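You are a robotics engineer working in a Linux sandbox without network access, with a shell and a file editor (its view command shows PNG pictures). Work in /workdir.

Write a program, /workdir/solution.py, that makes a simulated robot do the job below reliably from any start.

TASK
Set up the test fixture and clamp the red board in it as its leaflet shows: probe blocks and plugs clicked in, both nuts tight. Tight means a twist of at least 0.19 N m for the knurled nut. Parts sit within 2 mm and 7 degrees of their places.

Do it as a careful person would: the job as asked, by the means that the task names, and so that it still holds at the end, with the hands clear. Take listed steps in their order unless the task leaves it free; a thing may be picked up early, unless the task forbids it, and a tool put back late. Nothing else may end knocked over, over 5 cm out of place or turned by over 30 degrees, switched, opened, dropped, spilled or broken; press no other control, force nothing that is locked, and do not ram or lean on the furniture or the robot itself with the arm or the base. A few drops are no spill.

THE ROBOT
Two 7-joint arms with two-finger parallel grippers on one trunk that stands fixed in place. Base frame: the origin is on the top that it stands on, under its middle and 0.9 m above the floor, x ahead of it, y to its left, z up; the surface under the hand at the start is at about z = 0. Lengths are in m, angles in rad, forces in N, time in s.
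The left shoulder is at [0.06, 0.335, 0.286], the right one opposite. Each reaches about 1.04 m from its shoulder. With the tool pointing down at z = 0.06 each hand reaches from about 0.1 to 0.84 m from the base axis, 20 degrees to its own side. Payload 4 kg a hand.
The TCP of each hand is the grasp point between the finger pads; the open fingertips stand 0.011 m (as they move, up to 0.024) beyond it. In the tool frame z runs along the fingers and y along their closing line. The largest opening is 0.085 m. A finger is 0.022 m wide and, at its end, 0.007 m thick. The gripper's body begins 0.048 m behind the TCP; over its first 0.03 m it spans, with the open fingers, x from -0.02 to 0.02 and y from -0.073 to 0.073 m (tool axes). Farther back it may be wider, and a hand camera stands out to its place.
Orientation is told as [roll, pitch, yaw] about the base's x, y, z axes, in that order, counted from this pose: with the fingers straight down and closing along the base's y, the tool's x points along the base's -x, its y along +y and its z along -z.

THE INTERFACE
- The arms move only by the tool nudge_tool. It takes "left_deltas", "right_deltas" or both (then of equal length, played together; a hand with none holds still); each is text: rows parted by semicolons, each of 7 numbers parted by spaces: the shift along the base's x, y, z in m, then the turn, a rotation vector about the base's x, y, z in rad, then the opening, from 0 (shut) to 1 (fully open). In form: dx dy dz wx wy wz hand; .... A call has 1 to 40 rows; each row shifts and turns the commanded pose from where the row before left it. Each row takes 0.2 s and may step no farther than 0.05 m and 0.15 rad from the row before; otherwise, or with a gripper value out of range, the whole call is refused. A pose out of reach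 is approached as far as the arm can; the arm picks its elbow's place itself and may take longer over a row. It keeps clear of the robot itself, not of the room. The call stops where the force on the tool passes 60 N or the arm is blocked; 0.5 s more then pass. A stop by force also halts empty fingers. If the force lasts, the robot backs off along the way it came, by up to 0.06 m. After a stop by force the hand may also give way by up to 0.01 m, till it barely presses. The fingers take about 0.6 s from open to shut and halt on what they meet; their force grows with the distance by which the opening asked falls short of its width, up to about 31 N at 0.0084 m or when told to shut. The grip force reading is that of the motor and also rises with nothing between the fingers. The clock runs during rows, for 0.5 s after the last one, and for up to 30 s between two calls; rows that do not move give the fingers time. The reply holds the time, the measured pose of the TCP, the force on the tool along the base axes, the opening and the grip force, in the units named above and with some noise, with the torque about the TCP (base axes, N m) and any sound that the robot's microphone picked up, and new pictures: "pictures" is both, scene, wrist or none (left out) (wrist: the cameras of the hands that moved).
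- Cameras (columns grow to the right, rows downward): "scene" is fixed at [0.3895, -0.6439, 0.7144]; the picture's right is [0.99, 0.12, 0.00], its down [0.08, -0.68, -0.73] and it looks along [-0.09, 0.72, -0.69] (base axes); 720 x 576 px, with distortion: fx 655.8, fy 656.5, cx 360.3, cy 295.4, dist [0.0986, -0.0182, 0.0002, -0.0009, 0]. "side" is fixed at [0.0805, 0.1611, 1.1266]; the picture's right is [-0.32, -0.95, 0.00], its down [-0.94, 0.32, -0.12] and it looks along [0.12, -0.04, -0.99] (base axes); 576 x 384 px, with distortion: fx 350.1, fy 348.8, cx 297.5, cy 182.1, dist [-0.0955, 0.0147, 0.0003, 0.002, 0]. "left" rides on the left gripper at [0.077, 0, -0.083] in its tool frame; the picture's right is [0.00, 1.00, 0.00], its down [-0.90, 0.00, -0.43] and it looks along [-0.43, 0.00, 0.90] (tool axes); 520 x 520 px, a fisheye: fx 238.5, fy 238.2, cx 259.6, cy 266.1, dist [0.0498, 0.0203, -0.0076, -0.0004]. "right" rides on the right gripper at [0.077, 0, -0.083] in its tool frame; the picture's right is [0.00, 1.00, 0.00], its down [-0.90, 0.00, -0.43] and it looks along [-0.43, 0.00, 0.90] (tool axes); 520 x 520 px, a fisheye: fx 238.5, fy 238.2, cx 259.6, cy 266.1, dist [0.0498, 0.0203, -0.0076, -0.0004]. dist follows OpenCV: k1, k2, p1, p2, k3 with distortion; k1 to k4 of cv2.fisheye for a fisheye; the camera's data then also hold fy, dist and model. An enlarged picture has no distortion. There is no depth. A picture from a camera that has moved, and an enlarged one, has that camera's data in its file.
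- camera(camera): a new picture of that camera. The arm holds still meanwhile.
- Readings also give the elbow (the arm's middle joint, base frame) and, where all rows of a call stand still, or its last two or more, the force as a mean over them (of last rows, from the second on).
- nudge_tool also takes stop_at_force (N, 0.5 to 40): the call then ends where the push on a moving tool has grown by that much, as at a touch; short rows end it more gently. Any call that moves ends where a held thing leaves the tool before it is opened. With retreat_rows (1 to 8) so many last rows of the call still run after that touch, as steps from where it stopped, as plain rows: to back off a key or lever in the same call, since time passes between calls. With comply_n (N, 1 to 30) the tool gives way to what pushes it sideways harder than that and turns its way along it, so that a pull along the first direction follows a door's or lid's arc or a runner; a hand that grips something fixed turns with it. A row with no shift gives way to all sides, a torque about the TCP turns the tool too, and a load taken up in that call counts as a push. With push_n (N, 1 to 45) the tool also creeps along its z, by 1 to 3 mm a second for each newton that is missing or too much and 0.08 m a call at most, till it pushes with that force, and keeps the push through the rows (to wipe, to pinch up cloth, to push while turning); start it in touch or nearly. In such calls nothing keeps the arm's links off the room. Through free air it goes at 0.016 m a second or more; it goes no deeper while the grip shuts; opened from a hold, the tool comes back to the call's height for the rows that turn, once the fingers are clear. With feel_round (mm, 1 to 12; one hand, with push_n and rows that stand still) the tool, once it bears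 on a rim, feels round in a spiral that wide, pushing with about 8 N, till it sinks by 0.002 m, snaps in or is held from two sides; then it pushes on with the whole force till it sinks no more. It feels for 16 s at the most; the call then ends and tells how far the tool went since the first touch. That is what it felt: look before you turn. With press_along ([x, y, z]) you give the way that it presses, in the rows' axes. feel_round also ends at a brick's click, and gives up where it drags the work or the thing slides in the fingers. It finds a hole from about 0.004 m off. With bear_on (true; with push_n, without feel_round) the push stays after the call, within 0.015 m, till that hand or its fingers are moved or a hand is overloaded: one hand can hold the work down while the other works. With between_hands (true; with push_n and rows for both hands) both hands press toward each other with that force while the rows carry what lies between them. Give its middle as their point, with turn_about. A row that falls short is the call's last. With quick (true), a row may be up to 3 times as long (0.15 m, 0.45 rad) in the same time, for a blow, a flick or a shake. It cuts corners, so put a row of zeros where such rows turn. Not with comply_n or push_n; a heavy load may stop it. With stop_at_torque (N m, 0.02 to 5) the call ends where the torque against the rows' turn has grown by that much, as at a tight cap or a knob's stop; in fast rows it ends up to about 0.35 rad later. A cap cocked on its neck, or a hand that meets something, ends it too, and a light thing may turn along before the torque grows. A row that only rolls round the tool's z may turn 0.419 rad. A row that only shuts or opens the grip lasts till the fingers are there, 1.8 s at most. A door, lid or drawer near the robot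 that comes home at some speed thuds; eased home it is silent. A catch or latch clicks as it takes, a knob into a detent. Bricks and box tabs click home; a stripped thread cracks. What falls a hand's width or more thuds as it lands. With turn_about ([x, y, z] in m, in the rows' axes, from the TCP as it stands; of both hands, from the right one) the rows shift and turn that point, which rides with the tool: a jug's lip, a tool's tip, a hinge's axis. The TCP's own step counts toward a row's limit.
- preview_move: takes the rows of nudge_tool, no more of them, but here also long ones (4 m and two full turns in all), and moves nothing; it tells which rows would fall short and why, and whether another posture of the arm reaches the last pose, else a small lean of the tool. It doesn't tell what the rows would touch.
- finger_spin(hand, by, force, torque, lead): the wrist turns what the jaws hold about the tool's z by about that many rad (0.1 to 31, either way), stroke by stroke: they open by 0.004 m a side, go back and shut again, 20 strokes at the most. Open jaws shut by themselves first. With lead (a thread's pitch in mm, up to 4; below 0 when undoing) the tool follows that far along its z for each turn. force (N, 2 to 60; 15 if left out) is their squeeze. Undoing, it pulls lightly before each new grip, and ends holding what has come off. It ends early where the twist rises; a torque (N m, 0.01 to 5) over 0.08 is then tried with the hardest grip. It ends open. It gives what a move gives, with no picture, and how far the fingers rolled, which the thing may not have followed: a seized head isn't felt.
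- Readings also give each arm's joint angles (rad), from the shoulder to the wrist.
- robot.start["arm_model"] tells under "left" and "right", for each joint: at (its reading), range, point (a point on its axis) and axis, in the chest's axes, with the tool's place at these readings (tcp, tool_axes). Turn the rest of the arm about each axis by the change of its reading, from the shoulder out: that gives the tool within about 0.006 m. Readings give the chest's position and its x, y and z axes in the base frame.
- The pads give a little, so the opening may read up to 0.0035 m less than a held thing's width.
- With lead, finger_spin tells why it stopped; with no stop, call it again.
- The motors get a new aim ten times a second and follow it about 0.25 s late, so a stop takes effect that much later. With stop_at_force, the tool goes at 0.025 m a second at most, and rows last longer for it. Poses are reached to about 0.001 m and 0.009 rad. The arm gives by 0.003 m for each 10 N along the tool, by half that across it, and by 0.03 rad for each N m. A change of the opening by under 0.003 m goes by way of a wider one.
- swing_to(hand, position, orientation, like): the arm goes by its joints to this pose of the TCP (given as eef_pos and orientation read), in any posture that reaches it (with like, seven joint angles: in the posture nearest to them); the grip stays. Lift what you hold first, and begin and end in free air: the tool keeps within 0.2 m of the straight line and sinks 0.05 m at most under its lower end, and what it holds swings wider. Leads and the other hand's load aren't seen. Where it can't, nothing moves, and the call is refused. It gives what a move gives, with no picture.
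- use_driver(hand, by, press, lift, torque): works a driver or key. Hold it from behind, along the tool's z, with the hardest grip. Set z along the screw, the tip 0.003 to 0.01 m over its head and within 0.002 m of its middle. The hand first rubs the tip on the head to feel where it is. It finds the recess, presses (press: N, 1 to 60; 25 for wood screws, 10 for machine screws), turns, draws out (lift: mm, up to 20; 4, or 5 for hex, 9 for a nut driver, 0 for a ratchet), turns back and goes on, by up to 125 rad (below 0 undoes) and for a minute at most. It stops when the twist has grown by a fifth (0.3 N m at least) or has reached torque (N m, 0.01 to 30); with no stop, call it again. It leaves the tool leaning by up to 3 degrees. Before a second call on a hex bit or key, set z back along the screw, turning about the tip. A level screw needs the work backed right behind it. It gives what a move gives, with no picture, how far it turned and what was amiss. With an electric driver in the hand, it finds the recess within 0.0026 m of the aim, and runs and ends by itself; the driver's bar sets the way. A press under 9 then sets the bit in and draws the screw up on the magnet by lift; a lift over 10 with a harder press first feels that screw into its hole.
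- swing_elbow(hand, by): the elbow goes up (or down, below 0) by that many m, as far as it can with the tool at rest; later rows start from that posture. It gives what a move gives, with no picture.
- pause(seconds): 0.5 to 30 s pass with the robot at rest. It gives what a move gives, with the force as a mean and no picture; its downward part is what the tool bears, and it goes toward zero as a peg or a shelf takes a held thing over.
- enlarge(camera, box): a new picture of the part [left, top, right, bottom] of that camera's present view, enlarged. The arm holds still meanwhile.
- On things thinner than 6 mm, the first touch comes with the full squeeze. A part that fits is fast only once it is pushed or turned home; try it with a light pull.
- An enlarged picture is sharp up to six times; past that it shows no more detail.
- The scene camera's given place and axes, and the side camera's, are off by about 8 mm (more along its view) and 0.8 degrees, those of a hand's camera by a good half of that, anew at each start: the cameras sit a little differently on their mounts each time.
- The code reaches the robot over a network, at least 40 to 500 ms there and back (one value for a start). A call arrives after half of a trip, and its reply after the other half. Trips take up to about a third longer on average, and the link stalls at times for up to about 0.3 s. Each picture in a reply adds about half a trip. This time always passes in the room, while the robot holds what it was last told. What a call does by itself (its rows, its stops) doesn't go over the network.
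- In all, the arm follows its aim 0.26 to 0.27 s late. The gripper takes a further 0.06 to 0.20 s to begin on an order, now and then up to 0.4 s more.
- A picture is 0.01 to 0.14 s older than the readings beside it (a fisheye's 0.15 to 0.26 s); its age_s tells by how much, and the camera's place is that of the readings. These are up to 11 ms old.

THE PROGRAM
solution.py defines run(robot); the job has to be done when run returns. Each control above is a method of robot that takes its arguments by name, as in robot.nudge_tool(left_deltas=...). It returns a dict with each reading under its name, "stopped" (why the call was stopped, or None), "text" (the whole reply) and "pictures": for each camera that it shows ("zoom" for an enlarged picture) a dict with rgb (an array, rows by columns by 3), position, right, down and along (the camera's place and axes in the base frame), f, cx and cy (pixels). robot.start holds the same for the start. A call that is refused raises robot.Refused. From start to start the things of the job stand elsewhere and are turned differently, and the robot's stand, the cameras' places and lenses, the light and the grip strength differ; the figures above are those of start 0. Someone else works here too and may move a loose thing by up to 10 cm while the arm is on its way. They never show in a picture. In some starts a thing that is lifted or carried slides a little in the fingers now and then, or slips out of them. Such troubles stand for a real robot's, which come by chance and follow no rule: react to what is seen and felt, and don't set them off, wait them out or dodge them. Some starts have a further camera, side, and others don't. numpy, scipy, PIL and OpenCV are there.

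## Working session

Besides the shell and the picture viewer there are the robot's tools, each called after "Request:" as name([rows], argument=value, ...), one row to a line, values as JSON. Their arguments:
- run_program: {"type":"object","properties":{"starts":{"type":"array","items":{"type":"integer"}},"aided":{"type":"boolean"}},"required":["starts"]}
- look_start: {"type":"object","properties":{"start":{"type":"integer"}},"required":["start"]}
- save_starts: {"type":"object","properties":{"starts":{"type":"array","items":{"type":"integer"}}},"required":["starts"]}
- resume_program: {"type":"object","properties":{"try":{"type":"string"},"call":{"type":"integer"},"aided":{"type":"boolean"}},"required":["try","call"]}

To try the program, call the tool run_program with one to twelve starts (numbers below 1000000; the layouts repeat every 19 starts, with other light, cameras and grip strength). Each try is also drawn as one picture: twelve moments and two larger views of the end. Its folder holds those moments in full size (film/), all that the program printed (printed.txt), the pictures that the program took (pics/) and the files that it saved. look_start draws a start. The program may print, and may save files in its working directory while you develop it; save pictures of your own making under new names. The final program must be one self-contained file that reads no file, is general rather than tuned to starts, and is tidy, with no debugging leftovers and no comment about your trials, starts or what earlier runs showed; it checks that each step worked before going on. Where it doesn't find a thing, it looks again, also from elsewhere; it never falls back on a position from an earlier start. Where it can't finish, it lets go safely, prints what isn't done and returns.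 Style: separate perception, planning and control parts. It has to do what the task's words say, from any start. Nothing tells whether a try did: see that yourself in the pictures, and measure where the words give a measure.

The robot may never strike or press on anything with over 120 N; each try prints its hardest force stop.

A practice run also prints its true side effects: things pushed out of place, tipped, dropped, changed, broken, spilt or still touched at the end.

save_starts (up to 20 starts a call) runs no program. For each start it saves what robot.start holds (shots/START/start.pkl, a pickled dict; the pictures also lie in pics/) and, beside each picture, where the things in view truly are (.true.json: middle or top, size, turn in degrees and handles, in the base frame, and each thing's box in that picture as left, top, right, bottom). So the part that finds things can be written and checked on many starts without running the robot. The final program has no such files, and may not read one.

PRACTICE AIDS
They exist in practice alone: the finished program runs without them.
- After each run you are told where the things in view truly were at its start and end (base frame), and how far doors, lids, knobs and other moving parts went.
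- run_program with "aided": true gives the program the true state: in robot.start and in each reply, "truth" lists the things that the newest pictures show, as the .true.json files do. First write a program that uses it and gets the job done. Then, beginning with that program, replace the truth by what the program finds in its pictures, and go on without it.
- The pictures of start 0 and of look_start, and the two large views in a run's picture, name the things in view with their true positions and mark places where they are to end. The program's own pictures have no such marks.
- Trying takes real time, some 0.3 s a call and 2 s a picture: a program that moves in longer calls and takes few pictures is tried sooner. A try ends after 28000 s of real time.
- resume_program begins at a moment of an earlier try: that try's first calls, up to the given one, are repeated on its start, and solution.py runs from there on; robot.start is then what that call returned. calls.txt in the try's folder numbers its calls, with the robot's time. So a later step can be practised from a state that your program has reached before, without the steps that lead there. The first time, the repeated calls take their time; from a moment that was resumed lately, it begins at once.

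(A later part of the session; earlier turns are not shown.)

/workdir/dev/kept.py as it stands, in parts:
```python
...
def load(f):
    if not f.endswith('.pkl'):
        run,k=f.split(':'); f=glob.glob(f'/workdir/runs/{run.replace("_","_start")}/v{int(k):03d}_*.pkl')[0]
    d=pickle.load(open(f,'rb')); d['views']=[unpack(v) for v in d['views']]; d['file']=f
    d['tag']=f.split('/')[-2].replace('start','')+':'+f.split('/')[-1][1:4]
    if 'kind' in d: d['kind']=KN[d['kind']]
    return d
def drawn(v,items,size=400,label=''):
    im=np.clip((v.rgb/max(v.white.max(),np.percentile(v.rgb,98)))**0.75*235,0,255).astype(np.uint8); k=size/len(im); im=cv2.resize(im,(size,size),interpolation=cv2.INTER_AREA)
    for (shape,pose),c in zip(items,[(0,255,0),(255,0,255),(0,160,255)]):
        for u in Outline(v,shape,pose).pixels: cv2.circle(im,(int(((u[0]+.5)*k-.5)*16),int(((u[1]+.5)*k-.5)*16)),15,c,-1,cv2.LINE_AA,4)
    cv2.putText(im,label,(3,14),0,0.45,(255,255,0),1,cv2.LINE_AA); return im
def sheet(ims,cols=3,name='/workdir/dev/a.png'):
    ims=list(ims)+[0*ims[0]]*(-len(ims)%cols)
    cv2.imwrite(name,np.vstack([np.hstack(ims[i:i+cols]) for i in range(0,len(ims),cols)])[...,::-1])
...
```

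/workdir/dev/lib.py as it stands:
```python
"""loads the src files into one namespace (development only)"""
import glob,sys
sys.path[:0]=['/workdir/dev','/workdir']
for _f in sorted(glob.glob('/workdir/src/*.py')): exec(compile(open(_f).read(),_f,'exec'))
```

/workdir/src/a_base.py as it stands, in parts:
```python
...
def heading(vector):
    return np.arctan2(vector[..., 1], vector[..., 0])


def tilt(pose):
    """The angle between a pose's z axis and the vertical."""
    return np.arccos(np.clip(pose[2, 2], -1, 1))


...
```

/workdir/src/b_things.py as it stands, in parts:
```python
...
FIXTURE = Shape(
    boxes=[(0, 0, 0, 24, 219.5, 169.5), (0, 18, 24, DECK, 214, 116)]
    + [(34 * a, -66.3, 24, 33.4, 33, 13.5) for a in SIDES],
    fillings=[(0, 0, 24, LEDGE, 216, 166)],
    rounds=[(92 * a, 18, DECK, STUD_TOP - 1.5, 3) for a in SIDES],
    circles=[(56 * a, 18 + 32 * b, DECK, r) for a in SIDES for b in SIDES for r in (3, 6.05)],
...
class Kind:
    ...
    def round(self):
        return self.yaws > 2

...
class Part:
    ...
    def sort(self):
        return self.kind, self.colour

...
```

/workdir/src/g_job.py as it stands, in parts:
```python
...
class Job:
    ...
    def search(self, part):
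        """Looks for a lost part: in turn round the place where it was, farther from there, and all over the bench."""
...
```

```bash
cd /workdir/dev && python3 show.py '026_start114' | uniq | awk '/PLAN front locating/{f=1} f' | grep -v -E "fixture v|took" | cut -c1-190 | head -150
```

```text
[313 465s] PLAN front locating pin R seat 0.2 lean 9 9 w 12.0 short 0 real 870
[317 471s] confirm v025 0.76 [0.7 -0.3 0] [0 0 -0.] at [522.9 250. 14.8] tilt 0 true[-0.9 0 1.2] t0
[323 482s] held v027 0.75 74 [-2.3 0.2 -0.4] [0.1 -0.4 0] true[-0.4 0.2 0.9] t1
[326 489s] r 5 push10 f3 [349.3 187.9 64.8] F [0.0, -1.0, 1.2] w 0.012 went: [-0.0008, -0.0011, -0.0075] | row 5 (right hand): SANK
[326 489s] drive True heights [12. 7.3 -0.2] moved [-1.1 -1.2 -12.2] [0.7 -0.2 0]
[329 492s] seated? v029 0.56 58 [0.5 0.2 0] [0 0 -0.] true[-0.7 0 1.2] t0
[329 492s] SEATED front locating pin
[329 492s] PLAN back locating pin R seat 0.49 lean 18 18 w 12.0 short 0 real 907
[334 500s] confirm v030 0.73 [0.3 -0.4 0] [0. 0 0.] at [187.3 432.9 14.8] tilt 0 true[-0.3 0.1 1.2] t0
[341 514s] held v032 0.7 85 [-2.6 0.2 0.8] [0 -0.4 0] true[-0.3 0.4 1.] t0
[345 522s] r 5 push10 f3 [412.7 75.7 65.9] F [-0.3, -0.6, 0.1] w 0.0123 went: [-0.001, -0.0005, -0.0072] | row 5 (right hand): SANK
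[345 522s] drive True heights [11.1 7.2 0.2] moved [-1. -0.4 -10.9] [0.1 -0.7 0]
[348 525s] seated? v034 0.65 94 [0.2 0.2 0] [0 -0.1 0] true[-0.9 0.2 1.2] t0
[348 525s] SEATED back locating pin
[348 525s] PLAN back support post R seat 0.11 lean 0 0 w 12.0 short 0 real 951
[352 535s] confirm v035 0.67 [0.7 -0.2 0] [0. 0 0.] at [520.5 99.3 12.3] tilt 0 true[-0.5 0.7 -0.3] t0
[359 545s] held v037 0.64 48 [-2.8 0.2 0] [0 -0.9 0] true[-0.1 -0.8 -0.4] t1
[363 556s] r 5 push10 f3 [411.5 186.4 63.2] F [1.3, 0.1, 1.4] w 0.0121 went: [-0.0033, 0.0009, -0.009] | row 5 (right hand): SANK
[363 556s] drive True heights [11.6 8.8 0] moved [-2.8 1.4 -11.6] [0.3 -0.9 0.1]
[366 559s] seated? v039 0.85 67 [-0.4 -0.4 0] [0 0 0.] true[-0.9 -0.6 -0.3] t0
[366 559s] SEATED back support post
[366 559s] PLAN front support post R seat 0.21 lean 9 9 w 12.0 short 0 real 993
[370 568s] confirm v040 0.0 [-6.8 -6.5 0] [0 0 0.] at [115.7 136.5 12.3] tilt 0 true?
[370 568s] TROUBLE it is not where it was
[391 596s] NOTE white-post:0.46 n 1 lost []
[391 596s] PLAN front support post R STAGE 1.33 lean 18 18 w 24.6 short 0 real 1052
[396 614s] confirm v041 0.54 [0.9 -1.3 0] [0. 0 0.] at [95.4 229.7 5.9] tilt 90 true[-1.4 0.3 0.1] t90
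[399 620s] DROP front support post 4 26 [111.8 216.6 92.8]
[401 624s] TROUBLE the right hand was stopped on its way
[418 644s] NOTE white-post:0.29 n 1 lost []
[418 644s] PLAN front support post R STAGE 0.66 lean 9 9 w 24.6 short 0 real 1111
[425 661s] confirm v042 0.6 [1.3 0.1 0] [0 0 -0.5] at [117.2 217.6 5.9] tilt 90 true[-1.2 -0.6 0.1] t90
[434 678s] again front support post
[434 678s] PLAN front support post L seat 2.96 lean 36 54 w 12.0 short 4.0 real 1148
[439 687s] confirm v043 0.61 [-0.3 -1. -3.5] [-0.3 0 0.3] at [200.7 117.7 5.9] tilt 90 true[0.3 1.3 0.1] t90
[445 700s] held v045 0.71 36 [-0.7 -0.2 -0.8] [0. 0.9 0] true[-0.4 0.4 -1.] t2
[448 705s] drive True heights [8.7 -1.6 -2.7] moved [-0.1 -0.2 -11.4] [0.2 -0.3 0.1]
[451 711s] again front support post
[451 711s] PLAN front support post L seat 0.11 lean 0 0 w 12.0 short 0 real 1188
[455 720s] seated? v047 0.75 134 [0 -0.2 0] [-0.1 -0.1 0] true[0 0.3 -0.3] t0
[455 720s] confirm v048 0.81 [-0.1 -0.3 -0.8] [-1.6 0 0] at [348. 73.1 39.9] tilt 2 true[0 0.9 -0.9] t0
[460 730s] drive True heights [0.6 0.6 0.5] moved [0.1 -0.2 -0.1] [0. 0 0.]
[464 735s] seated? v050 0.83 67 [-0.5 -0.5 0] [0. 0 0.] true[-0.5 0.3 -0.3] t0
[464 735s] SEATED front support post
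[464 735s] FAKE POP
[464 735s] CATCHES 3 0 [0, 0, 0, 1, 0, 0]
[464 735s] PLAN orange probe block L seat 0.21 lean 0 0 w 15.8 short 0 real 1215
[468 739s] seated? v052 0.84 152 [-0.1 -0.4 0] [0.1 -0.1 -0.2] true[-0.1 -0.2 0] t0
[468 739s] confirm v053 0.86 [-0.4 0.1 0.3] [0.3 -0.9 -0.2] at [361.2 105.7 40.3] tilt 1 true[-0.2 0.3 -0.3] t0
[474 749s] drive True heights [0.3 0.3 0.3 -0.3] moved [0 -0.4 -0.6] [-0.1 -0.1 -0.1]
[477 753s] seated? v055 0.86 80 [0 -0.6 0] [0.1 0 0] true[-0.1 -0.5 0] t0
[477 753s] SEATED orange probe block
[477 753s] CATCHES 3 0 [0, 1, 0, 1, 0, 0]
[477 753s] PLAN yellow probe block L seat 0.21 lean 0 0 w 15.8 short 0 real 1241
[481 757s] seated? v057 0.88 157 [0.1 0 0] [0 -0.1 0.2] true[0.1 0.4 0] t0
[481 757s] confirm v058 0.89 [0.1 -0.6 -0.1] [0.1 -0.7 0.7] at [399.1 105.6 39.9] tilt 1 true[-0.1 0.4 0.1] t0
[487 767s] drive True heights [-0.1 0 0 -0.5] moved [0.3 -0.3 -0.4] [0 -0.2 0]
[488 769s] l 1 [398.1 106.4 61.8] F [-0.2, 0.6, -0.2] w 0.0206 heard: pop
[489 770s] TROUBLE its catch does not hold
[490 772s] PLAN yellow probe block L seat 0.21 lean 1 0 w 15.8 short 0 real 1266
[494 780s] seated? v060 0.84 154 [-0.2 -0.4 0] [0.1 -0.1 0.2] true[-0.3 -0.3 0] t0
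[494 780s] confirm v061 0.87 [-0.1 0.5 0.2] [0.3 0.3 -0.2] at [399.1 105.8 39.7] tilt 1 true[-0.1 0.2 0.3] t0
[497 785s] l 1 [398.9 105.1 61.3] F [-2.2, 0.3, 1.5] w 0.0158 heard: snap
[498 787s] drive True heights [-0.3 -0.3] moved [0. 0 0.] [0. 0.1 0]
[501 790s] seated? v063 0.86 80 [0.1 -0.1 0] [0.1 0 -0.1] true[-0.2 -0.3 0] t0
[501 790s] SEATED yellow probe block
[501 790s] CATCHES 3 0 [1, 1, 0, 1, 0, 0]
[501 790s] PLAN red probe block L seat 0.21 lean 0 0 w 15.8 short 0 real 1288
[505 799s] seated? v065 0.82 150 [0 -0.5 0] [0.1 -0.1 0] true[0.1 -0.2 0] t0
[505 799s] confirm v066 0.88 [-0.2 -0.3 -0.5] [0.5 -0.8 0] at [398.9 153.9 39.5] tilt 1 true[0.1 0.1 0.5] t0
[511 809s] drive True heights [-0.5 -0.5 -0.5 -0.7] moved [-0.1 0 -0.2] [0.1 -0.2 0.1]
[512 810s] l 1 [398.1 153.4 60.7] F [0.7, 0.7, 0.6] w 0.021 heard: pop
[513 812s] TROUBLE its catch does not hold
[514 814s] PLAN red probe block L seat 0.34 lean 2 0 w 15.8 short 0 real 1317
[518 822s] seated? v068 0.87 149 [-0.4 0.2 0] [0.1 0 0.1] true[-0.4 0.3 0] t0
[518 822s] confirm v069 0.89 [-0.7 -0.1 0.7] [0.2 1.8 0] at [399. 153.9 40.] tilt 1 true[0. 0.1 0] t0
[521 827s] l 1 [398.9 154.4 62.1] F [2.6, 0.2, 0.4] w 0.016 heard: snap
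[522 828s] drive True heights [0 -0.] moved [0. 0 0.] [0. 0 0.]
[525 832s] seated? v071 0.88 80 [0. 0.2 0] [0.1 0 0.1] true[-0.2 0.3 0] t0
[525 832s] SEATED red probe block
[525 832s] CATCHES 3 0 [1, 1, 1, 1, 0, 0]
[525 832s] PLAN blue probe block L seat 0.21 lean 0 0 w 15.8 short 0 real 1339
[529 840s] seated? v073 0.86 154 [0 -0.5 0] [0 -0.1 0.4] true[-0.1 -0.3 0] t0
[529 840s] confirm v074 0.87 [0.3 -0.2 0.3] [0 -1.3 0.4] at [361.3 153.6 40.3] tilt 1 true[-0.3 0.4 -0.3] t0
[535 850s] drive True heights [0.3 0.3 0.3 -0.2] moved [0 -0.1 -0.5] [0.1 -0.1 -0.1]
[538 854s] seated? v076 0.89 81 [0 -1.1 0] [0 0 0.4] true[-0.1 -0.9 0] t0
[538 854s] SEATED blue probe block
[538 854s] CATCHES 3 0 [1, 1, 2, 1, 0, 0]
[538 854s] PLAN blue probe block L seat 0.21 lean 0 0 w 15.8 short 0 real 1368
[542 858s] seated? v078 0.8 152 [0.1 -0.7 0] [0 -0.1 0.3] true[0 -0.4 0] t0
[542 858s] confirm v079 0.86 [0.1 -0.8 -0.5] [0.4 -0.7 0.4] at [361.1 154. 39.5] tilt 1 true[-0.1 0 0.5] t0
[548 868s] drive True heights [-0.5 -0.5 -0.5 -1.] moved [0 0 -0.5] [0.1 -0.1 0]
[549 872s] l 11 [361. 156.7 69.3] F [-1.0, 0.2, -0.4] w 0.016 heard: pop
[551 872s] held v081 0.78 57 [-0.8 0.3 -0.1] [-0.1 -0.5 0.1] true[0 -0.7 1.1] t1
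[554 879s] l 5 push25 f3 [361.2 154.5 60.9] F [0.7, -1.4, 0.6] w 0.016 went: [-0.0006, 0.0008, -0.0076] | heard: snap | row 5 (left hand): SANK
[554 879s] drive True heights [10. 6.2 -1.2] moved [-0.5 0.9 -11.2] [1.2 0.1 0.1]
[557 882s] seated? v083 0.9 80 [-0.1 -1. 0] [0 0 0.] true[0 -0.7 0] t0
[557 882s] SEATED blue probe block
[557 882s] CATCHES 3 0 [2, 1, 2, 1, 0, 0]
[557 882s] PLAN red probe block L seat 0.21 lean 0 0 w 15.8 short 0 real 1411
[561 890s] seated? v085 0.82 162 [0. 0.1 0] [0.1 0 0.1] true[-0.2 0.2 0] t0
[561 890s] confirm v086 0.89 [0.3 -0.7 -0.5] [0.5 0.2 0.2] at [399.3 153.7 39.5] tilt 1 true[-0.3 0.3 0.5] t0
[568 902s] drive True heights [-0.5 -0.5 -0.5 -0.9] moved [0 0 -0.4] [-0.1 -0.1 -0.1]
[569 905s] l 7 [399.3 154.5 65.8] F [-0.1, -3.0, 0.8] w 0.0163 heard: pop
[571 905s] held v088 0.81 55 [-1.6 0.3 -0.1] [0 -0.9 0] true[-0.8 1.1 1.9] t0
[574 913s] l 5 push25 f3 [399.4 154. 61.7] F [-0.2, -1.0, 1.3] w 0.0163 went: [0.0003, -0.0023, -0.0077] | heard: snap | row 5 (left hand): SANK
[574 913s] drive True heights [11.1 6.4 -1.3] moved [0.9 -2.8 -12.4] [-1.1 0.4 -0.1]
[577 916s] seated? v090 0.87 80 [0.1 -0.1 0] [0.1 0 0.1] true[-0.4 0 0] t0
[577 916s] SEATED red probe block
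[577 916s] CATCHES 3 0 [2, 2, 2, 1, 0, 0]
[577 916s] PLAN yellow probe block L seat 0.21 lean 0 0 w 15.8 short 0 real 1461
[581 920s] seated? v092 0.84 158 [-0.1 -0.3 0] [0.1 0.1 -0.1] true[-0.3 -0.2 0] t0
[581 920s] confirm v093 0.88 [-0.2 -0.1 -0.3] [0.4 0.6 -0.1] at [399.2 105.8 39.7] tilt 1 true[-0.2 0.2 0.3] t0
[584 925s] l 1 [399.1 105.3 62.6] F [-0.8, -0.4, 0.2] w 0.0159 heard: pop
[585 927s] l 5 push6 f [399.3 105.2 62.6] F [-0.8, 0.6, 5.5] w 0.0159 heard: snap
[587 930s] drive True heights [-0.3 -0.3 -0.3 -1.7] moved [0 -0.4 -1.4] [-0.2 0 0.1]
[588 932s] l 7 [397.7 108.1 69.5] F [-0.2, -0.4, 0.7] w 0.0159 heard: pop
[590 932s] held v095 0.79 55 [-1.8 0.3 -0.1] [0 -1.2 0] true[0.1 1.6 2.] t1
[593 937s] l 5 push25 f [399.2 104.8 61.] F [-5.4, 3.9, 26.3] w 0.0159 heard: snap
[593 937s] drive True heights [11.1 -0.6 -1.8] moved [0.2 -0.3 -12.9] [-0.3 0 0]
[596 941s] seated? v097 0.86 80 [-0.1 0 0] [0. 0 0.1] true[-0.3 0.3 0] t0
[596 941s] SEATED yellow probe block
[596 941s] CATCHES 3 0 [2, 2, 2, 2, 0, 0]
[596 941s] PLAN orange probe block L seat 0.21 lean 0 0 w 15.8 short 0 real 1494
[600 949s] seated? v099 0.87 151 [0.1 -0.2 0] [0.1 -0.1 -0.3] true[-0.1 -0.1 0] t0
[600 949s] confirm v100 0.88 [-0.1 0.3 -0.1] [0.4 -0.5 -0.5] at [361.1 105.9 39.9] tilt 1 true[-0.1 0.1 0.1] t0
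[606 960s] drive True heights [-0.1 -0.1 -0.1 -0.6] moved [-0.1 -0.1 -0.5] [0 -0.3 0.1]
[607 964s] l 15 [359.8 104.5 68.4] F [0.8, 0.7, 4.7] w 0.016 heard: pop
[609 964s] held v102 0.76 55 [-0.5 0.2 0] [-0.1 -0.3 0.1] true[0.4 -0.2 1.] t1
[612 968s] l 5 push6 f [361.1 105.7 60.5] F [-1.4, -0.9, 1.1] w 0.016 heard: snap
[612 968s] drive True heights [9.8 -0.8] moved [-0.8 0 -10.6] [0.3 -0.2 0.1]
[615 971s] seated? v104 0.88 80 [-0.1 -0.2 0] [0.1 0 0.4] true[0 -0.2 0] t0
[615 971s] SEATED orange probe block
[615 971s] CATCHES 3 1 [0, 0, 0, 0, 0, 0]
[615 971s] PLAN red board L seat 0.47 lean 9 0 w 20.5 short 0 real 1538
[619 975s] confirm v105 0.75 [0.3 -0.7 1.5] [0.2 -0.2 0.1] at [161.8 -25. 13.8] tilt 9 true[0.2 0 -0.8] t9
[622 980s] DROP red board 5 13 [239.8 5.7 169.2]
[623 983s] l 8 [302.7 46.1 168.3] F [0.3, 0.1, -0.4] w 0.0327 heard: thud
[624 984s] TROUBLE the left hand was stopped on its way
[644 999s] NOTE red-board:0.51 n 1 lost []
[644 999s] PLAN red board R seat 0.28 lean 11 0 w 20.5 short 0 real 1585
[649 1008s] confirm v106 0.65 [0.3 -0.3 1.] [0.6 -1.1 0] at [198.6 22. 15.1] tilt 12 true[-0.6 0 -0.1] t12
[655 1017s] held v108 0.62 265 [-1.9 0 -0.1] [0 -0.9 -0.2] true[-1. -0.3 0.4] t2
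[659 1039s] r 5 push8 f3 [379.8 131.3 83.7] F [0.1, -0.2, 9.1] w 0.0221 went: [-0.0016, -0.0003, -0.003]
[659 1039s] drive True heights [9.5 5.8 2.9] moved [-1.2 0.1 -6.6] [-1.4 -1.6 1.5]
[662 1043s] seated? v110 0.34 286 [-0.6 0.9 0] [0 0 0.4] true[-0.7 1.2 2.8] t3
[662 1043s] again red board
[662 1043s] PLAN red board R seat 0.22 lean 2 0 w 20.5 short 0 real 1645
[666 1047s] seated? v112 0.51 630 [-0.2 0.9 0] [0 0.1 1.1] true[-0.8 1.1 2.8] t3
[666 1047s] SEATED red board
```

```bash
cd /workdir/dev && python3 show.py '026_start114' 649 803 | uniq | grep -v -E "took" | cut -c1-220 | head -70
```

```text
== 026_start114
[649 1008s] confirm v106 0.65 [0.3 -0.3 1.] [0.6 -1.1 0] at [198.6 22. 15.1] tilt 12 true[-0.6 0 -0.1] t12
[654 1017s] fixture v107 0.67 231 [0.6 0.3 0] [0 0 0.7]
[655 1017s] held v108 0.62 265 [-1.9 0 -0.1] [0 -0.9 -0.2] true[-1. -0.3 0.4] t2
[659 1039s] r 5 push8 f3 [379.8 131.3 83.7] F [0.1, -0.2, 9.1] w 0.0221 went: [-0.0016, -0.0003, -0.003]
[659 1039s] drive True heights [9.5 5.8 2.9] moved [-1.2 0.1 -6.6] [-1.4 -1.6 1.5]
[662 1043s] fixture v109 0.73 292 [-0.1 -0.7 0] [0 0 -0.2]
[662 1043s] seated? v110 0.34 286 [-0.6 0.9 0] [0 0 0.4] true[-0.7 1.2 2.8] t3
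[662 1043s] again red board
[662 1043s] PLAN red board R seat 0.22 lean 2 0 w 20.5 short 0 real 1645
[666 1047s] fixture v111 0.74 658 [0.1 0.1 0.1] [0 0 -0.]
[666 1047s] seated? v112 0.51 630 [-0.2 0.9 0] [0 0.1 1.1] true[-0.8 1.1 2.8] t3
[666 1047s] SEATED red board
[666 1047s] CATCHES 3 1 [0, 0, 0, 0, 0, 0]
[666 1047s] PLAN left stop sleeve R seat 0.06 lean 0 0 w 17.8 short 0 real 1652
[672 1060s] confirm v113 0.83 [0.6 -0.4 0] [0 0 0.] at [211.6 210.8 19.9] tilt 0 true[-0.6 0.2 0.1] t0
[677 1069s] fixture v114 0.73 192 [-0.1 0.2 0.1] [0 0 -0.]
[678 1069s] held v115 0.7 54 [-3.2 0.2 0.1] [0 -1.3 0] true[-0.1 0.3 0.3] t0
[682 1084s] r 5 push8 f3 [380.1 221.4 77.] F [0.0, 0.3, 0.3] w 0.0167 went: [-0.0028, -0.0006, -0.0585] | row 5 (right hand): SANK
[682 1084s] drive True heights [62.4 58.6 0.1] moved [-2.3 -0.4 -62.3] [1.7 0.2 -0.4]
[685 1087s] fixture v116 0.59 74 [-0.2 -0.3 0.1] [0 0 -0.]
[685 1087s] seated? v117 0.8 87 [0.9 0.1 0] [0.1 0 0] true[0.5 0.2 0.1] t0
[685 1087s] SEATED left stop sleeve
[685 1087s] CATCHES 3 1 [0, 0, 0, 0, 0, 0]
[685 1087s] PLAN right stop sleeve L seat 0.07 lean 0 0 w 17.8 short 0 real 1707
[690 1097s] confirm v118 0.88 [-0.2 -0.4 0] [0 0 0.] at [577.6 426.9 19.9] tilt 0 true[-0.6 0.1 0.1] t0
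[695 1107s] fixture v119 0.76 195 [-0.3 0 0.1] [0 0 -0.1]
[696 1107s] held v120 0.71 71 [-0.9 0.3 0.1] [0 -0.3 0] true[0.2 0.7 0.8] t0
[699 1123s] l 5 push8 f3 [380.2 37.7 75.8] F [-1.1, 0.8, 0.7] w 0.018 went: [-0.0003, -0.0009, -0.0001] | row 5 (left hand): SANK
[699 1123s] drive True heights [62.3 52. -0.4] moved [-0.4 -1.8 -62.7] [0.7 0 0.2]
[702 1125s] fixture v121 0.67 106 [-0.1 0.1 0.1] [0. 0 0.1]
[702 1125s] seated? v122 0.84 86 [0.6 -0.1 0] [0 0.1 0] true[0 -0.9 0.1] t0
[702 1125s] SEATED right stop sleeve
[702 1125s] CATCHES 3 1 [0, 0, 0, 0, 0, 0]
[702 1125s] PLAN pressure plate L seat 0.12 lean 0 0 w 16.3 short 0 real 1761
[707 1135s] confirm v123 0.59 [-0.2 0.4 0] [0 0 -0.1] at [417.9 -167.6 25.9] tilt 0 true[0.1 -0.4 0.1] t0
[712 1145s] fixture v124 0.62 295 [0.2 1. 0] [0 0 0.1]
[713 1145s] held v125 0.5 291 [-0.2 0.3 0] [0 0.3 0] true[-0.3 -0.1 0.6] t0
[716 1167s] l 5 push8 f3 [378.4 131.4 113.5] F [1.0, -2.2, 5.6] w 0.0183 went: [-0.0015, -0.0004, -0.0019]
[716 1167s] drive True heights [23.2 12.6 2.] moved [-1.3 -1. -21.2] [0.5 -3.1 -2.1]
[719 1170s] fixture v126 0.73 298 [0.4 0.3 0] [0 0 0.]
[719 1170s] seated? v127 0.48 253 [-1.8 -1. 0] [0 0 -0.1] true[-0.7 -1.3 2.1] t3
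[719 1170s] again pressure plate
[719 1170s] PLAN pressure plate L seat 0.12 lean 3 0 w 16.3 short 0 real 1841
[723 1174s] fixture v128 0.64 596 [-0.3 -0.3 0] [0 0 -0.1]
[723 1174s] seated? v129 0.46 617 [-0.9 -0.5 0] [0 -0.1 -0.1] true[-0.4 -0.9 2.1] t3
[723 1174s] SEATED pressure plate
[723 1174s] CATCHES 3 1 [0, 0, 0, 0, 0, 0]
[723 1174s] PLAN left knurled nut L seat 0.08 lean 4 0 w 26.0 short 0 real 1849
[727 1183s] confirm v130 0.8 [0.4 -1.8 0.5] [-3.3 -2.1 0] at [401.2 397.5 21.4] tilt 0 true[-0.2 0.5 -0.4] t0
[732 1191s] fixture v131 0.71 144 [-0.2 -0.8 0] [0 0 -0.2]
[733 1191s] held v132 0.78 57 [0.2 0.2 0.1] [0 0.3 0] true[0.3 0 -0.4] t1
[736 1196s] drive True heights [13.8 6.2 6.2] moved [0.1 -0.6 -7.6] [0 0 0.1]
[737 1258s] finger l 1 {'by': 31, 'lead': 1, 'torque': 0.3} [380.3 221.6 116.8] F [-0.4, -0.1, 0.3] w 0.0371 fingers rolled: 15.01 | strokes: 6
[739 1319s] finger l 1 {'by': 31, 'lead': 1, 'torque': 0.3} [380.4 221.3 115.9] F [-0.4, -0.1, 0.8] w 0.0371 fingers rolled: 12.566 | strokes: 5
[741 1372s] finger l 1 {'by': 31, 'lead': 1, 'torque': 0.3} [380.4 222.2 114.6] F [-0.5, 0.5, 0.5] w 0.0371 fingers rolled: 7.627 | strokes: 5 | stopped: the twist at the wrist rose to the torque asked for
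[744 1374s] fixture v133 0.67 56 [-0.1 0.2 0] [0 0 0.1]
[744 1374s] seated? v134 0.68 93 [-0.1 0 0] [0 0 -0.] true[-0.1 -0.3 -0.6] t0
[744 1374s] SEATED left knurled nut
[744 1374s] CATCHES 3 1 [0, 0, 0, 0, 0, 0]
[744 1374s] PLAN right knurled nut L seat 0.07 lean 0 0 w 26.0 short 0 real 2183
[748 1382s] confirm v135 0.85 [0.4 -0.7 0] [0 0 -0.] at [491.5 310.7 7.6] tilt 0 true[-0.5 0.3 0.4] t0
[753 1391s] fixture v136 0.47 199 [0.4 -0.3 0] [0 0 -0.1]
[754 1391s] held v137 0.8 76 [-0.8 0.2 0] [0 -0.1 0] true[0.4 0.7 0.3] t0
[757 1396s] drive True heights [14.7 6. 5.5] moved [-0.7 0.1 -9.2] [0. 0 0.]
[758 1429s] finger l 1 {'by': 31, 'lead': 1, 'torque': 0.3} [380.1 36.5 115.8] F [-0.5, 0.1, -0.2] w 0.038 fingers rolled: 4.73 | strokes: 4 | stopped: the twist at the wrist rose to the torque asked for
[761 1431s] fixture v138 0.49 169 [0.1 0.4 0] [0 0 -0.3]
[761 1431s] seated? v139 0.5 93 [0 1.7 0] [0 0 -0.] true[0.1 -0.3 4.4] t0
[761 1431s] SEATED right knurled nut
[761 1431s] CATCHES 3 1 [0, 0, 0, 0, 0, 0]
```

```bash
cd /workdir/dev && cat > heights.py <<'E'
import glob,re,sys,collections,numpy as np
R=collections.defaultdict(list); S=collections.defaultdict(list)
for f in sorted(f for r in sys.argv[1:] for f in glob.glob(f'/workdir/runs/{r}_*/out.txt')):
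    cur=''
    for l in open(f):
        m=re.search(r'PLAN (.*) ([LR]) (seat|STAGE) \S+ lean (\d+) (\d+) w (\S+) short (\S+)',l)
        if m: cur=m[1].split()[-1]+('-short' if float(m[7]) else '')
        m=re.search(r'drive True heights \[([^\]]*)\] moved \[([^\]]*)\] \[([^\]]*)\]',l)
        if m: R[cur].append((float(m[1].split()[-1]),f.split('/')[3].replace('_start','_')+':'+l.split()[0][1:],float(m[1].split()[1])))
        m=re.search(r'seated\? (\S+) (\S+) (\d+)',l)
        if m: S[cur].append((float(m[2]),f.split('/')[3].replace('_start','_')+':'+m[1][1:]))
for k,v in R.items():
    v.sort(); h=np.array([x[0] for x in v]); print(k,len(v),np.percentile(h,[0,5,50,95]).round(1),'straight',np.mean([x[2]-x[0]<2 for x in v]).round(2),[x[:2] for x in v[-4:]])
for k,v in S.items():
    v.sort(); h=np.array([x[0] for x in v]); print('seen',k,len(v),np.percentile(h,[5,50,95]).round(2),v[:5])
E
python3 heights.py 016 017 018 019 020 021 023 024 025 026
```

```text
block 136 [-3.3 -1.8 -0.5  0.2] straight 0.54 [(0.8, '021_54:531'), (0.8, '025_132:106'), (1.1, '023_24:207'), (1.2, '025_132:507')]
pin 45 [-1.  -0.4  0.   0.8] straight 0.56 [(0.6, '023_48:393'), (0.9, '025_132:717'), (1.1, '021_48:290'), (1.1, '023_21:375')]
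post 41 [-0.9 -0.6  0.   0.6] straight 0.59 [(0.5, '026_114:460'), (0.6, '025_118:502'), (1.2, '021_48:393'), (1.4, '023_21:471')]
board 29 [-0.4 -0.4  0.9  2.3] straight 0.93 [(2.2, '021_21:588'), (2.3, '021_21:480'), (2.3, '021_21:600'), (2.9, '026_114:659')]
sleeve 36 [-1.1 -0.6 -0.2  0.4] straight 0.0 [(0.2, '020_29:336'), (0.2, '025_123:417'), (0.9, '026_117:417'), (1.0, '023_21:549')]
plate 18 [-1.2 -0.7 -0.2  2.2] straight 0.0 [(0.7, '017_20:292'), (2.0, '021_21:701'), (2.0, '026_114:716'), (3.4, '025_118:599')]
nut 37 [2.2 4.6 5.3 5.9] straight 0.84 [(5.5, '026_114:757'), (5.8, '025_126:627'), (6.2, '026_114:736'), (6.3, '023_48:874')]
plug 42 [-3.8 -3.8 -0.2  0.3] straight 0.1 [(0.3, '017_20:373'), (0.3, '020_46:482'), (1.3, '023_48:948'), (1.3, '025_114:1093')]
pin-short 14 [-4.7 -3.9 -1.9  0.2] straight 0.43 [(-1.5, '021_54:474'), (-1.5, '025_125:247'), (0.2, '025_114:270'), (0.3, '021_21:281')]
post-short 12 [-3.3 -3.  -2.5 -1.4] straight 0.67 [(-1.9, '023_54:586'), (-1.7, '023_54:492'), (-1.4, '026_117:281'), (-1.3, '021_21:453')]
seen block 175 [0.71 0.86 0.9 ] [(0.29, '020_35:024'), (0.32, '020_35:021'), (0.35, '020_35:019'), (0.66, '025_132:061'), (0.68, '021_21:006')]
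seen pin 67 [0.48 0.6  0.72] [(0.12, '025_114:031'), (0.45, '023_21:034'), (0.46, '025_114:048'), (0.48, '021_54:039'), (0.49, '023_54:035')]
seen post 64 [0.63 0.76 0.85] [(0.53, '016_6:ost'), (0.57, '023_21:051'), (0.63, '020_39:035'), (0.63, '020_39:040'), (0.64, '021_21:056')]
seen board 45 [0.5  0.61 0.72] [(0.34, '026_114:110'), (0.48, '021_21:086'), (0.5, '021_21:116'), (0.51, '026_114:112'), (0.52, '021_21:096')]
seen sleeve 45 [0.71 0.81 0.87] [(0.7, '025_125:061'), (0.71, '023_48:076'), (0.71, '025_123:068'), (0.72, '023_21:070'), (0.72, '025_125:056')]
seen plate 23 [0.48 0.53 0.63] [(0.46, '026_114:129'), (0.48, '016_0:late'), (0.48, '025_118:083'), (0.48, '026_114:127'), (0.49, '023_21:084')]
seen nut 57 [0.58 0.7  0.73] [(0.07, '020_46:075'), (0.49, '021_21:162'), (0.5, '026_114:139'), (0.6, '020_46:099'), (0.61, '016_0:ut')]
seen plug 71 [0.38 0.54 0.72] [(0.0, '025_114:131'), (0.31, '017_20:080'), (0.36, '023_48:111'), (0.37, '025_125:087'), (0.38, '023_21:118')]
```

```bash
cd /workdir/dev && cat > t37.py <<'E'
import glob,re,sys
what=sys.argv[1]
for f in sorted(f for r in sys.argv[2:] for f in glob.glob(f'/workdir/runs/{r}_*/out.txt')):
    cur='';out=[]
    for l in open(f):
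        m=re.search(r'PLAN (.*) ([LR]) (seat|STAGE) \S+ lean (\d+) (\d+) w (\S+)',l)
        if m:
            cur=m[1]
            if what in cur and m[3]=='seat': out.append(f"| {m[2]}{m[5]}/{m[6][:2]}")
        if what not in cur: continue
        l=re.sub(r'\s+',' ',l).replace('[ ','[').replace(' ]',']')
        m=re.search(r'drive (\w)\w+ heights (\[[^\]]*\]) moved \[(\S+ \S+) [^\]]*\] (\[[^\]]*\])',l)
        if m: out.append(f"{m[1]}{m[2]} m[{m[3]}] r{m[4]}")
        m=re.search(r'seated\? v(\S+) (\S+) .*?(true.*)?$',l.strip())
        if m: out.append(f"s{m[1]}:{m[2]} {(m[3] or '').split(' ',2)[-1]}")
        m=re.search(r'held v(\S+) (\S+) \d+ \[[^\]]*\] (\[[^\]]*\]).*?( t\d+)?$',l.strip())
        if m: out.append(f"h{m[1]}:{m[2]}{m[4] or ''}")
    if out: print(f.split('/')[3].replace('_start','_'),*out)
E
python3 t37.py board 016 017 019 020 021 023 024 025 026 | cut -c1-330
```

```text
016_0 | R0/20 h050:0.64
016_3 | R0/20 | R0/20 h037:0.54 h039:0.56
016_6 | R0/20 h041:0.62
016_9 | L0/20 | L0/20 h039:0.63
017_20 | L0/20 h043:0.73 t1 T[9.5 0.1 -0.1] m[-0.1 0.1] r[0.5 0.5 -0.3] s045:0.72 -0.2] t0
017_33 | R0/20 h044:0.6 t0 T[9.5 0.1 0.1] m[0.3 0.3] r[-0. 0. 0.1] s046:0.61 -0.2] t0
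017_34 | R0/20 h043:0.65 t0 T[9. -0.4 -0.4] m[0.2 0.3] r[-0. -0.2 -0.1] s045:0.61 -0.2] t0
020_29 | L27/20 h045:0.61 t1 T[10.1 1.1 0.9] m[0.3 -0.1] r[0. 0.3 -0.1] s047:0.65 -0.2] t0
020_39 | L0/20 h043:0.7 t0 T[8.8 0.5 0.4] m[0. -0.3] r[-0.4 0.1 -0.1] s045:0.63 -0.2] t0
020_46 | R0/20 h047:0.67 t0 T[9.3 0. -0.1] m[0.3 0.6] r[-0.1 -0. -0.] s049:0.63 -0.2] t0
021_21 | R0/20 h059:0.68 t0 T[10. 2.6 2.3] m[-2.5 3.1] r[0.3 -0.1 -1.1] s061:0.57 1.8] t3 | R0/20 s063:0.58 1.8] t3 T[1.4 1.3 1.3] m[0.3 0.4] r[0.1 0.1 0.1] s066:0.58 1.8] t3 | R0/20 s068:0.55 1.8] t3 T[2. 1.9 1.9] m[0.2 0.7] r[0.2 0.1 0.1] s071:0.59 1.8] t3 | R0/20 s073:0.63 1.8] t3 T[2. 1.9 2.] m[0.3 0.6] r[0.1 0.1 0.] s076:0.
021_48 | L27/20 | L27/20 | L27/20 | R27/20
023_21 | L0/20 h062:0.62 t0 T[9. -0.4 -0.4] m[-0.4 0.] r[0.1 0. 0.] s064:0.66 -0.2] t0
023_48 | L27/20 h068:0.64 t0 T[8.9 -0.2 -0.3] m[0.2 -0.2] r[0.5 -0.2 0.] s070:0.67 -0.2] t0
023_54 | L9/20 | R0/20 h072:0.65 t0 T[9.6 -0.3 -0.3] m[0. 0.1] r[-0.1 0.2 0.1] s074:0.7 -0.2] t0
025_114 | R0/20 | L9/26 | R9/26 | R9/26 | L0/20 | L9/26 | L9/26 | R27/20 | R9/26 | R9/26 | R0/20 | L0/20 | L9/26 | L9/26 | L0/20 | L36/26 | R27/20 | R9/26 | R9/26 | R0/20 | R36/26 | R27/20 | R9/26 h084:0.63 t1 T[10.1 6.4 1.1] m[-3.3 -1.1] r[-1. -1.1 -1.2] s086:0.69 -0.2] t0
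025_117 | R0/20
025_118 | L0/20 | R0/20 h066:0.67 t1 T[9.5 -0.1 -0.1] m[0.6 0.2] r[0.1 -0.2 -0.1] s068:0.68 -0.2] t0
025_123 | L0/20 h054:0.72 t0 T[9.2 0.5 0.5] m[0.6 -0.2] r[-0.4 0. -0.1] s056:0.71 -0.2] t0
025_125 | L0/20 h048:0.71 t1 T[8.5 0.8 0.8] m[0.1 -0.3] r[0.1 0.4 -0.1] s050:0.67 -0.2] t0
025_126 | L0/20 | R9/20 h051:0.73 t1 T[10. 0.2 0.1] m[0.3 0.8] r[0.2 0.3 0.] s053:0.68 -0.2] t0
025_132 | L18/20 h174:0.56 t0 T[9.4 0.7 0.1] m[0.2 0.] r[-0. -0.1 0.] s176:0.59 -0.2] t0
026_114 | L0/20 | R0/20 h108:0.62 t2 T[9.5 5.8 2.9] m[-1.2 0.1] r[-1.4 -1.6 1.5] s110:0.34 2.8] t3 | R0/20 s112:0.51 2.8] t3
026_117 | R0/20 | L9/20 h055:0.7 t1 T[10.6 0.8 0.4] m[0.1 -0.2] r[-0.1 -0.1 0.1] s057:0.73 -0.2] t0
```

```bash
cd /workdir/dev && cat kept.py; python3 t37.py plate 016 017 019 020 021 023 024 025 026 | cut -c1-300
```

```text
"""loads the views that the hooks kept (development only)"""
from lib import *
import pickle,glob,re
np.set_printoptions(precision=2,suppress=True,linewidth=200)
def mm(v): return np.round(np.asarray(v)*1000,1)
def dpose(a,b): return f"{mm(a[:3,3]-b[:3,3])} {np.round(np.degrees(turn_vector(a[:3,:3]@b[:3,:3].T)),1)}"
KN={'plug':PLUG,'nut':NUT,'pin':PIN,'plate':PLATE,'block':BLOCK,'board':BOARD,'sleeve':SLEEVE,'post':POST}
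KNAME={v:k for k,v in KN.items()}
def cover_shape(b,r):
    for k in KN.values():
        if len(b)==len(k.shape.boxes) and len(r)==len(k.shape.rounds) and np.allclose(b,k.shape.boxes,atol=1e-3) and np.allclose(r,k.shape.rounds,atol=1e-3): return k.shape
    if len(b)==4 and len(r)==2: return FIXTURE
    if not len(b)+len(r): return Shape(panes=[(0,0,0,1,1,1)])
    return Shape(boxes=b/MM,rounds=r/MM,pitch=50)
def unpack(d):
    g=d['given']; pic=dict(position=g[:3,3],right=g[:3,0],down=g[:3,1],along=g[:3,2],f=d['focal'][0],fy=d['focal'][1],cx=d['centre'][0],cy=d['centre'][1],rgb=cv2.imdecode(d['png'],1))
    if d['fisheye'] is not None: pic.update(model='fisheye',dist=d['fisheye'])
    v=View(pic,cover=[(cover_shape(b,r),p) for b,r,p in d['cover']],white=d['white']); v.pose=d['pose']; return v
def load(f):
    if not f.endswith('.pkl'):
        run,k=f.split(':'); f=glob.glob(f'/workdir/runs/{run.replace("_","_start")}/v{int(k):03d}_*.pkl')[0]
    d=pickle.load(open(f,'rb')); d['views']=[unpack(v) for v in d['views']]; d['file']=f
    d['tag']=f.split('/')[-2].replace('start','')+':'+f.split('/')[-1][1:4]
    if 'kind' in d: d['kind']=KN[d['kind']]
    return d
def drawn(v,items,size=400,label=''):
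    im=np.clip((v.rgb/max(v.white.max(),np.percentile(v.rgb,98)))**0.75*235,0,255).astype(np.uint8); k=size/len(im); im=cv2.resize(im,(size,size),interpolation=cv2.INTER_AREA)
    for (shape,pose),c in zip(items,[(0,255,0),(255,0,255),(0,160,255)]):
        for u in Outline(v,shape,pose).pixels: cv2.circle(im,(int(((u[0]+.5)*k-.5)*16),int(((u[1]+.5)*k-.5)*16)),15,c,-1,cv2.LINE_AA,4)
    cv2.putText(im,label,(3,14),0,0.45,(255,255,0),1,cv2.LINE_AA); return im
def sheet(ims,cols=3,name='/workdir/dev/a.png'):
    ims=list(ims)+[0*ims[0]]*(-len(ims)%cols)
    cv2.imwrite(name,np.vstack([np.hstack(ims[i:i+cols]) for i in range(0,len(ims),cols)])[...,::-1])
if __name__=='__main__':
    import sys; ims=[]
    for a in sys.argv[1:]:
        d=load(a); shape=d['kind'].shape if 'kind' in d else FIXTURE
        ims+=[drawn(v,[(shape,d['fit']),(shape,d['pose'])],label=d['tag']) for v in d['views']]
    sheet(ims)
016_0 | L0/16 h063:0.44
016_3 | R0/16 h051:0.46
016_6 | R0/16 h053:0.54
016_9 | L0/16 h051:0.56
017_20 | R0/16 h058:0.45 t1 T[22.8 19. 0.7] m[-1.5 0.5] r[-5.1 0.2 -0.8] s060:0.59 0.1] t0
017_33 | R0/16 h059:0.5 t0 F[22.8 18.9 13.2] m[0.6 -1.5] r[0.1 -0.1 0.7] h061:0.48 t4 T[22.5 18.5 -0.2] m[-0.7 -1.7] r[-0.3 -0.9 -0.5] s063:0.52 0.1] t0
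017_34 | L0/16 h058:0.54 t0 T[22.2 11.7 -0.4] m[-1.4 0.2] r[-1.1 0.1 -0.] s060:0.58 0.1] t0
020_29 | L0/16 h060:0.56 t0 T[21.9 19.2 -0.6] m[-0.2 -2.1] r[-3.3 -0.1 -0.4] s062:0.56 0.1] t0
020_39 | R0/16 | L0/16 h059:0.4 t0 F[21.9 16.6 11.6] m[0.2 0.5] r[-1.7 -0. 0.2] h061:0.44 t3 T[21.2 18.9 -0.6] m[-1.4 -0.1] r[-6. -0.1 -1.] s063:0.59 0.1] t0
020_46 | L0/16 h062:0.53 t0 T[22.4 9.9 0.] m[-0.2 -1.3] r[-0.1 0.4 -0.8] s064:0.51 0.1] t0
021_21 | L9/16 | L9/16 | R0/16 h130:0.51 t1 T[21.5 19. 2.] m[-1.1 -2.7] r[3.1 -0.8 0.2] s132:0.51 2.2] t4
023_21 | L9/16 h082:0.56 t1 T[22.3 11.4 -0.3] m[-1. -0.7] r[0.3 -1.1 0.2] s084:0.49 0.1] t0
023_48 | L0/16 | L0/16 h086:0.48 t0 T[21.2 12. -0.1] m[-0.6 -1.4] r[0.4 -0.6 1.4] s088:0.64 0.2] t0
023_54 | R0/16 h090:0.5 t0 T[21. 8. -0.2] m[-0.4 -0.2] r[0.6 -1.2 0.1] s092:0.67 0.1] t0
025_114 | L0/16 h099:0.46 t0 T[22.6 11.2 -1.2] m[-0.5 0.1] r[-0.6 -0.6 0.9] s101:0.53 0.1] t0
025_118 | L0/16 h081:0.47 t1 T[22.1 10.1 3.4] m[-0.5 0.1] r[0.8 -0.8 -0.5] s083:0.48 0.1] t0
025_123 | R0/16 | L0/16 h072:0.55 t0 T[22.1 11.3 -0.4] m[-1.9 1.6] r[0.2 -1. -0.9] s074:0.55 0.1] t0
025_125 | R0/16 | R0/16 h065:0.51 t0 T[22. 8.9 -0.1] m[-0.8 0.] r[0.2 -1.1 0.3] s067:0.54 0.2] t0
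025_126 | R0/16 h066:0.57 t0 T[21.7 9.4 -0.3] m[0.3 -0.3] r[0.7 -0.4 0.9] s068:0.51 0.1] t0
025_132 | L9/16 h190:0.5 t0 T[21.4 14.6 -0.] m[1.4 -1.] r[-0.1 0.9 -0.3] s192:0.53 0.2] t0
026_114 | L0/16 h125:0.5 t0 T[23.2 12.6 2.] m[-1.3 -1.] r[0.5 -3.1 -2.1] s127:0.48 2.1] t3 | L0/16 s129:0.46 2.1] t3
026_117 | R0/16 | L0/16 h072:0.5 t0 T[22.2 17.2 0.] m[-0.9 -1.6] r[0.7 -3.7 0.4] s074:0.56 0.1] t0
```

```bash
cd /workdir/dev && cat > t38.py <<'E'
from kept import *
import sys
ims=[]
for a in sys.argv[1:]:
    d=load(a); shape=d['kind'].shape if 'kind' in d else FIXTURE
    T=d['truth']; T=T['things'] if isinstance(T,dict) else T
    for t in T:
        if 'sensor board' in t['name'] or 'fixture' in t['name']: print(a,t['name'],{k:v for k,v in t.items() if k in('centre','yaw','tilt','axes','rotation')},'fit',np.round(np.degrees(heading(d['fit'][:3,0])),2),np.round(np.degrees(tilt(d['fit'])),1))
    ims+=[drawn(v,[(shape,d['fit'])],520,label=d['tag']) for v in d['views']]
sheet(ims)
E
OMP_NUM_THREADS=1 python3 t38.py 026_114:107 026_114:108 026_114:110 026_114:112
```

```text
026_114:107 test fixture {'centre': [0.362, 0.13, 0.047], 'yaw': -90.0, 'tilt': 0} fit -89.73 0.0
026_114:107 sensor board {'centre': [0.381, 0.13, 0.08], 'yaw': -91.0, 'tilt': 2} fit -89.73 0.0
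026_114:108 test fixture {'centre': [0.362, 0.13, 0.047], 'yaw': -90.0, 'tilt': 0} fit -90.56 1.0
026_114:108 sensor board {'centre': [0.381, 0.13, 0.08], 'yaw': -91.0, 'tilt': 2} fit -90.56 1.0
026_114:110 test fixture {'centre': [0.362, 0.13, 0.047], 'yaw': -90.0, 'tilt': 0} fit -89.48 0.0
026_114:110 sensor board {'centre': [0.38, 0.131, 0.062], 'yaw': -88.0, 'tilt': 3} fit -89.48 0.0
026_114:112 test fixture {'centre': [0.362, 0.13, 0.047], 'yaw': -90.0, 'tilt': 0} fit -88.87 0.1
026_114:112 sensor board {'centre': [0.38, 0.131, 0.062], 'yaw': -88.0, 'tilt': 3} fit -88.87 0.1
```

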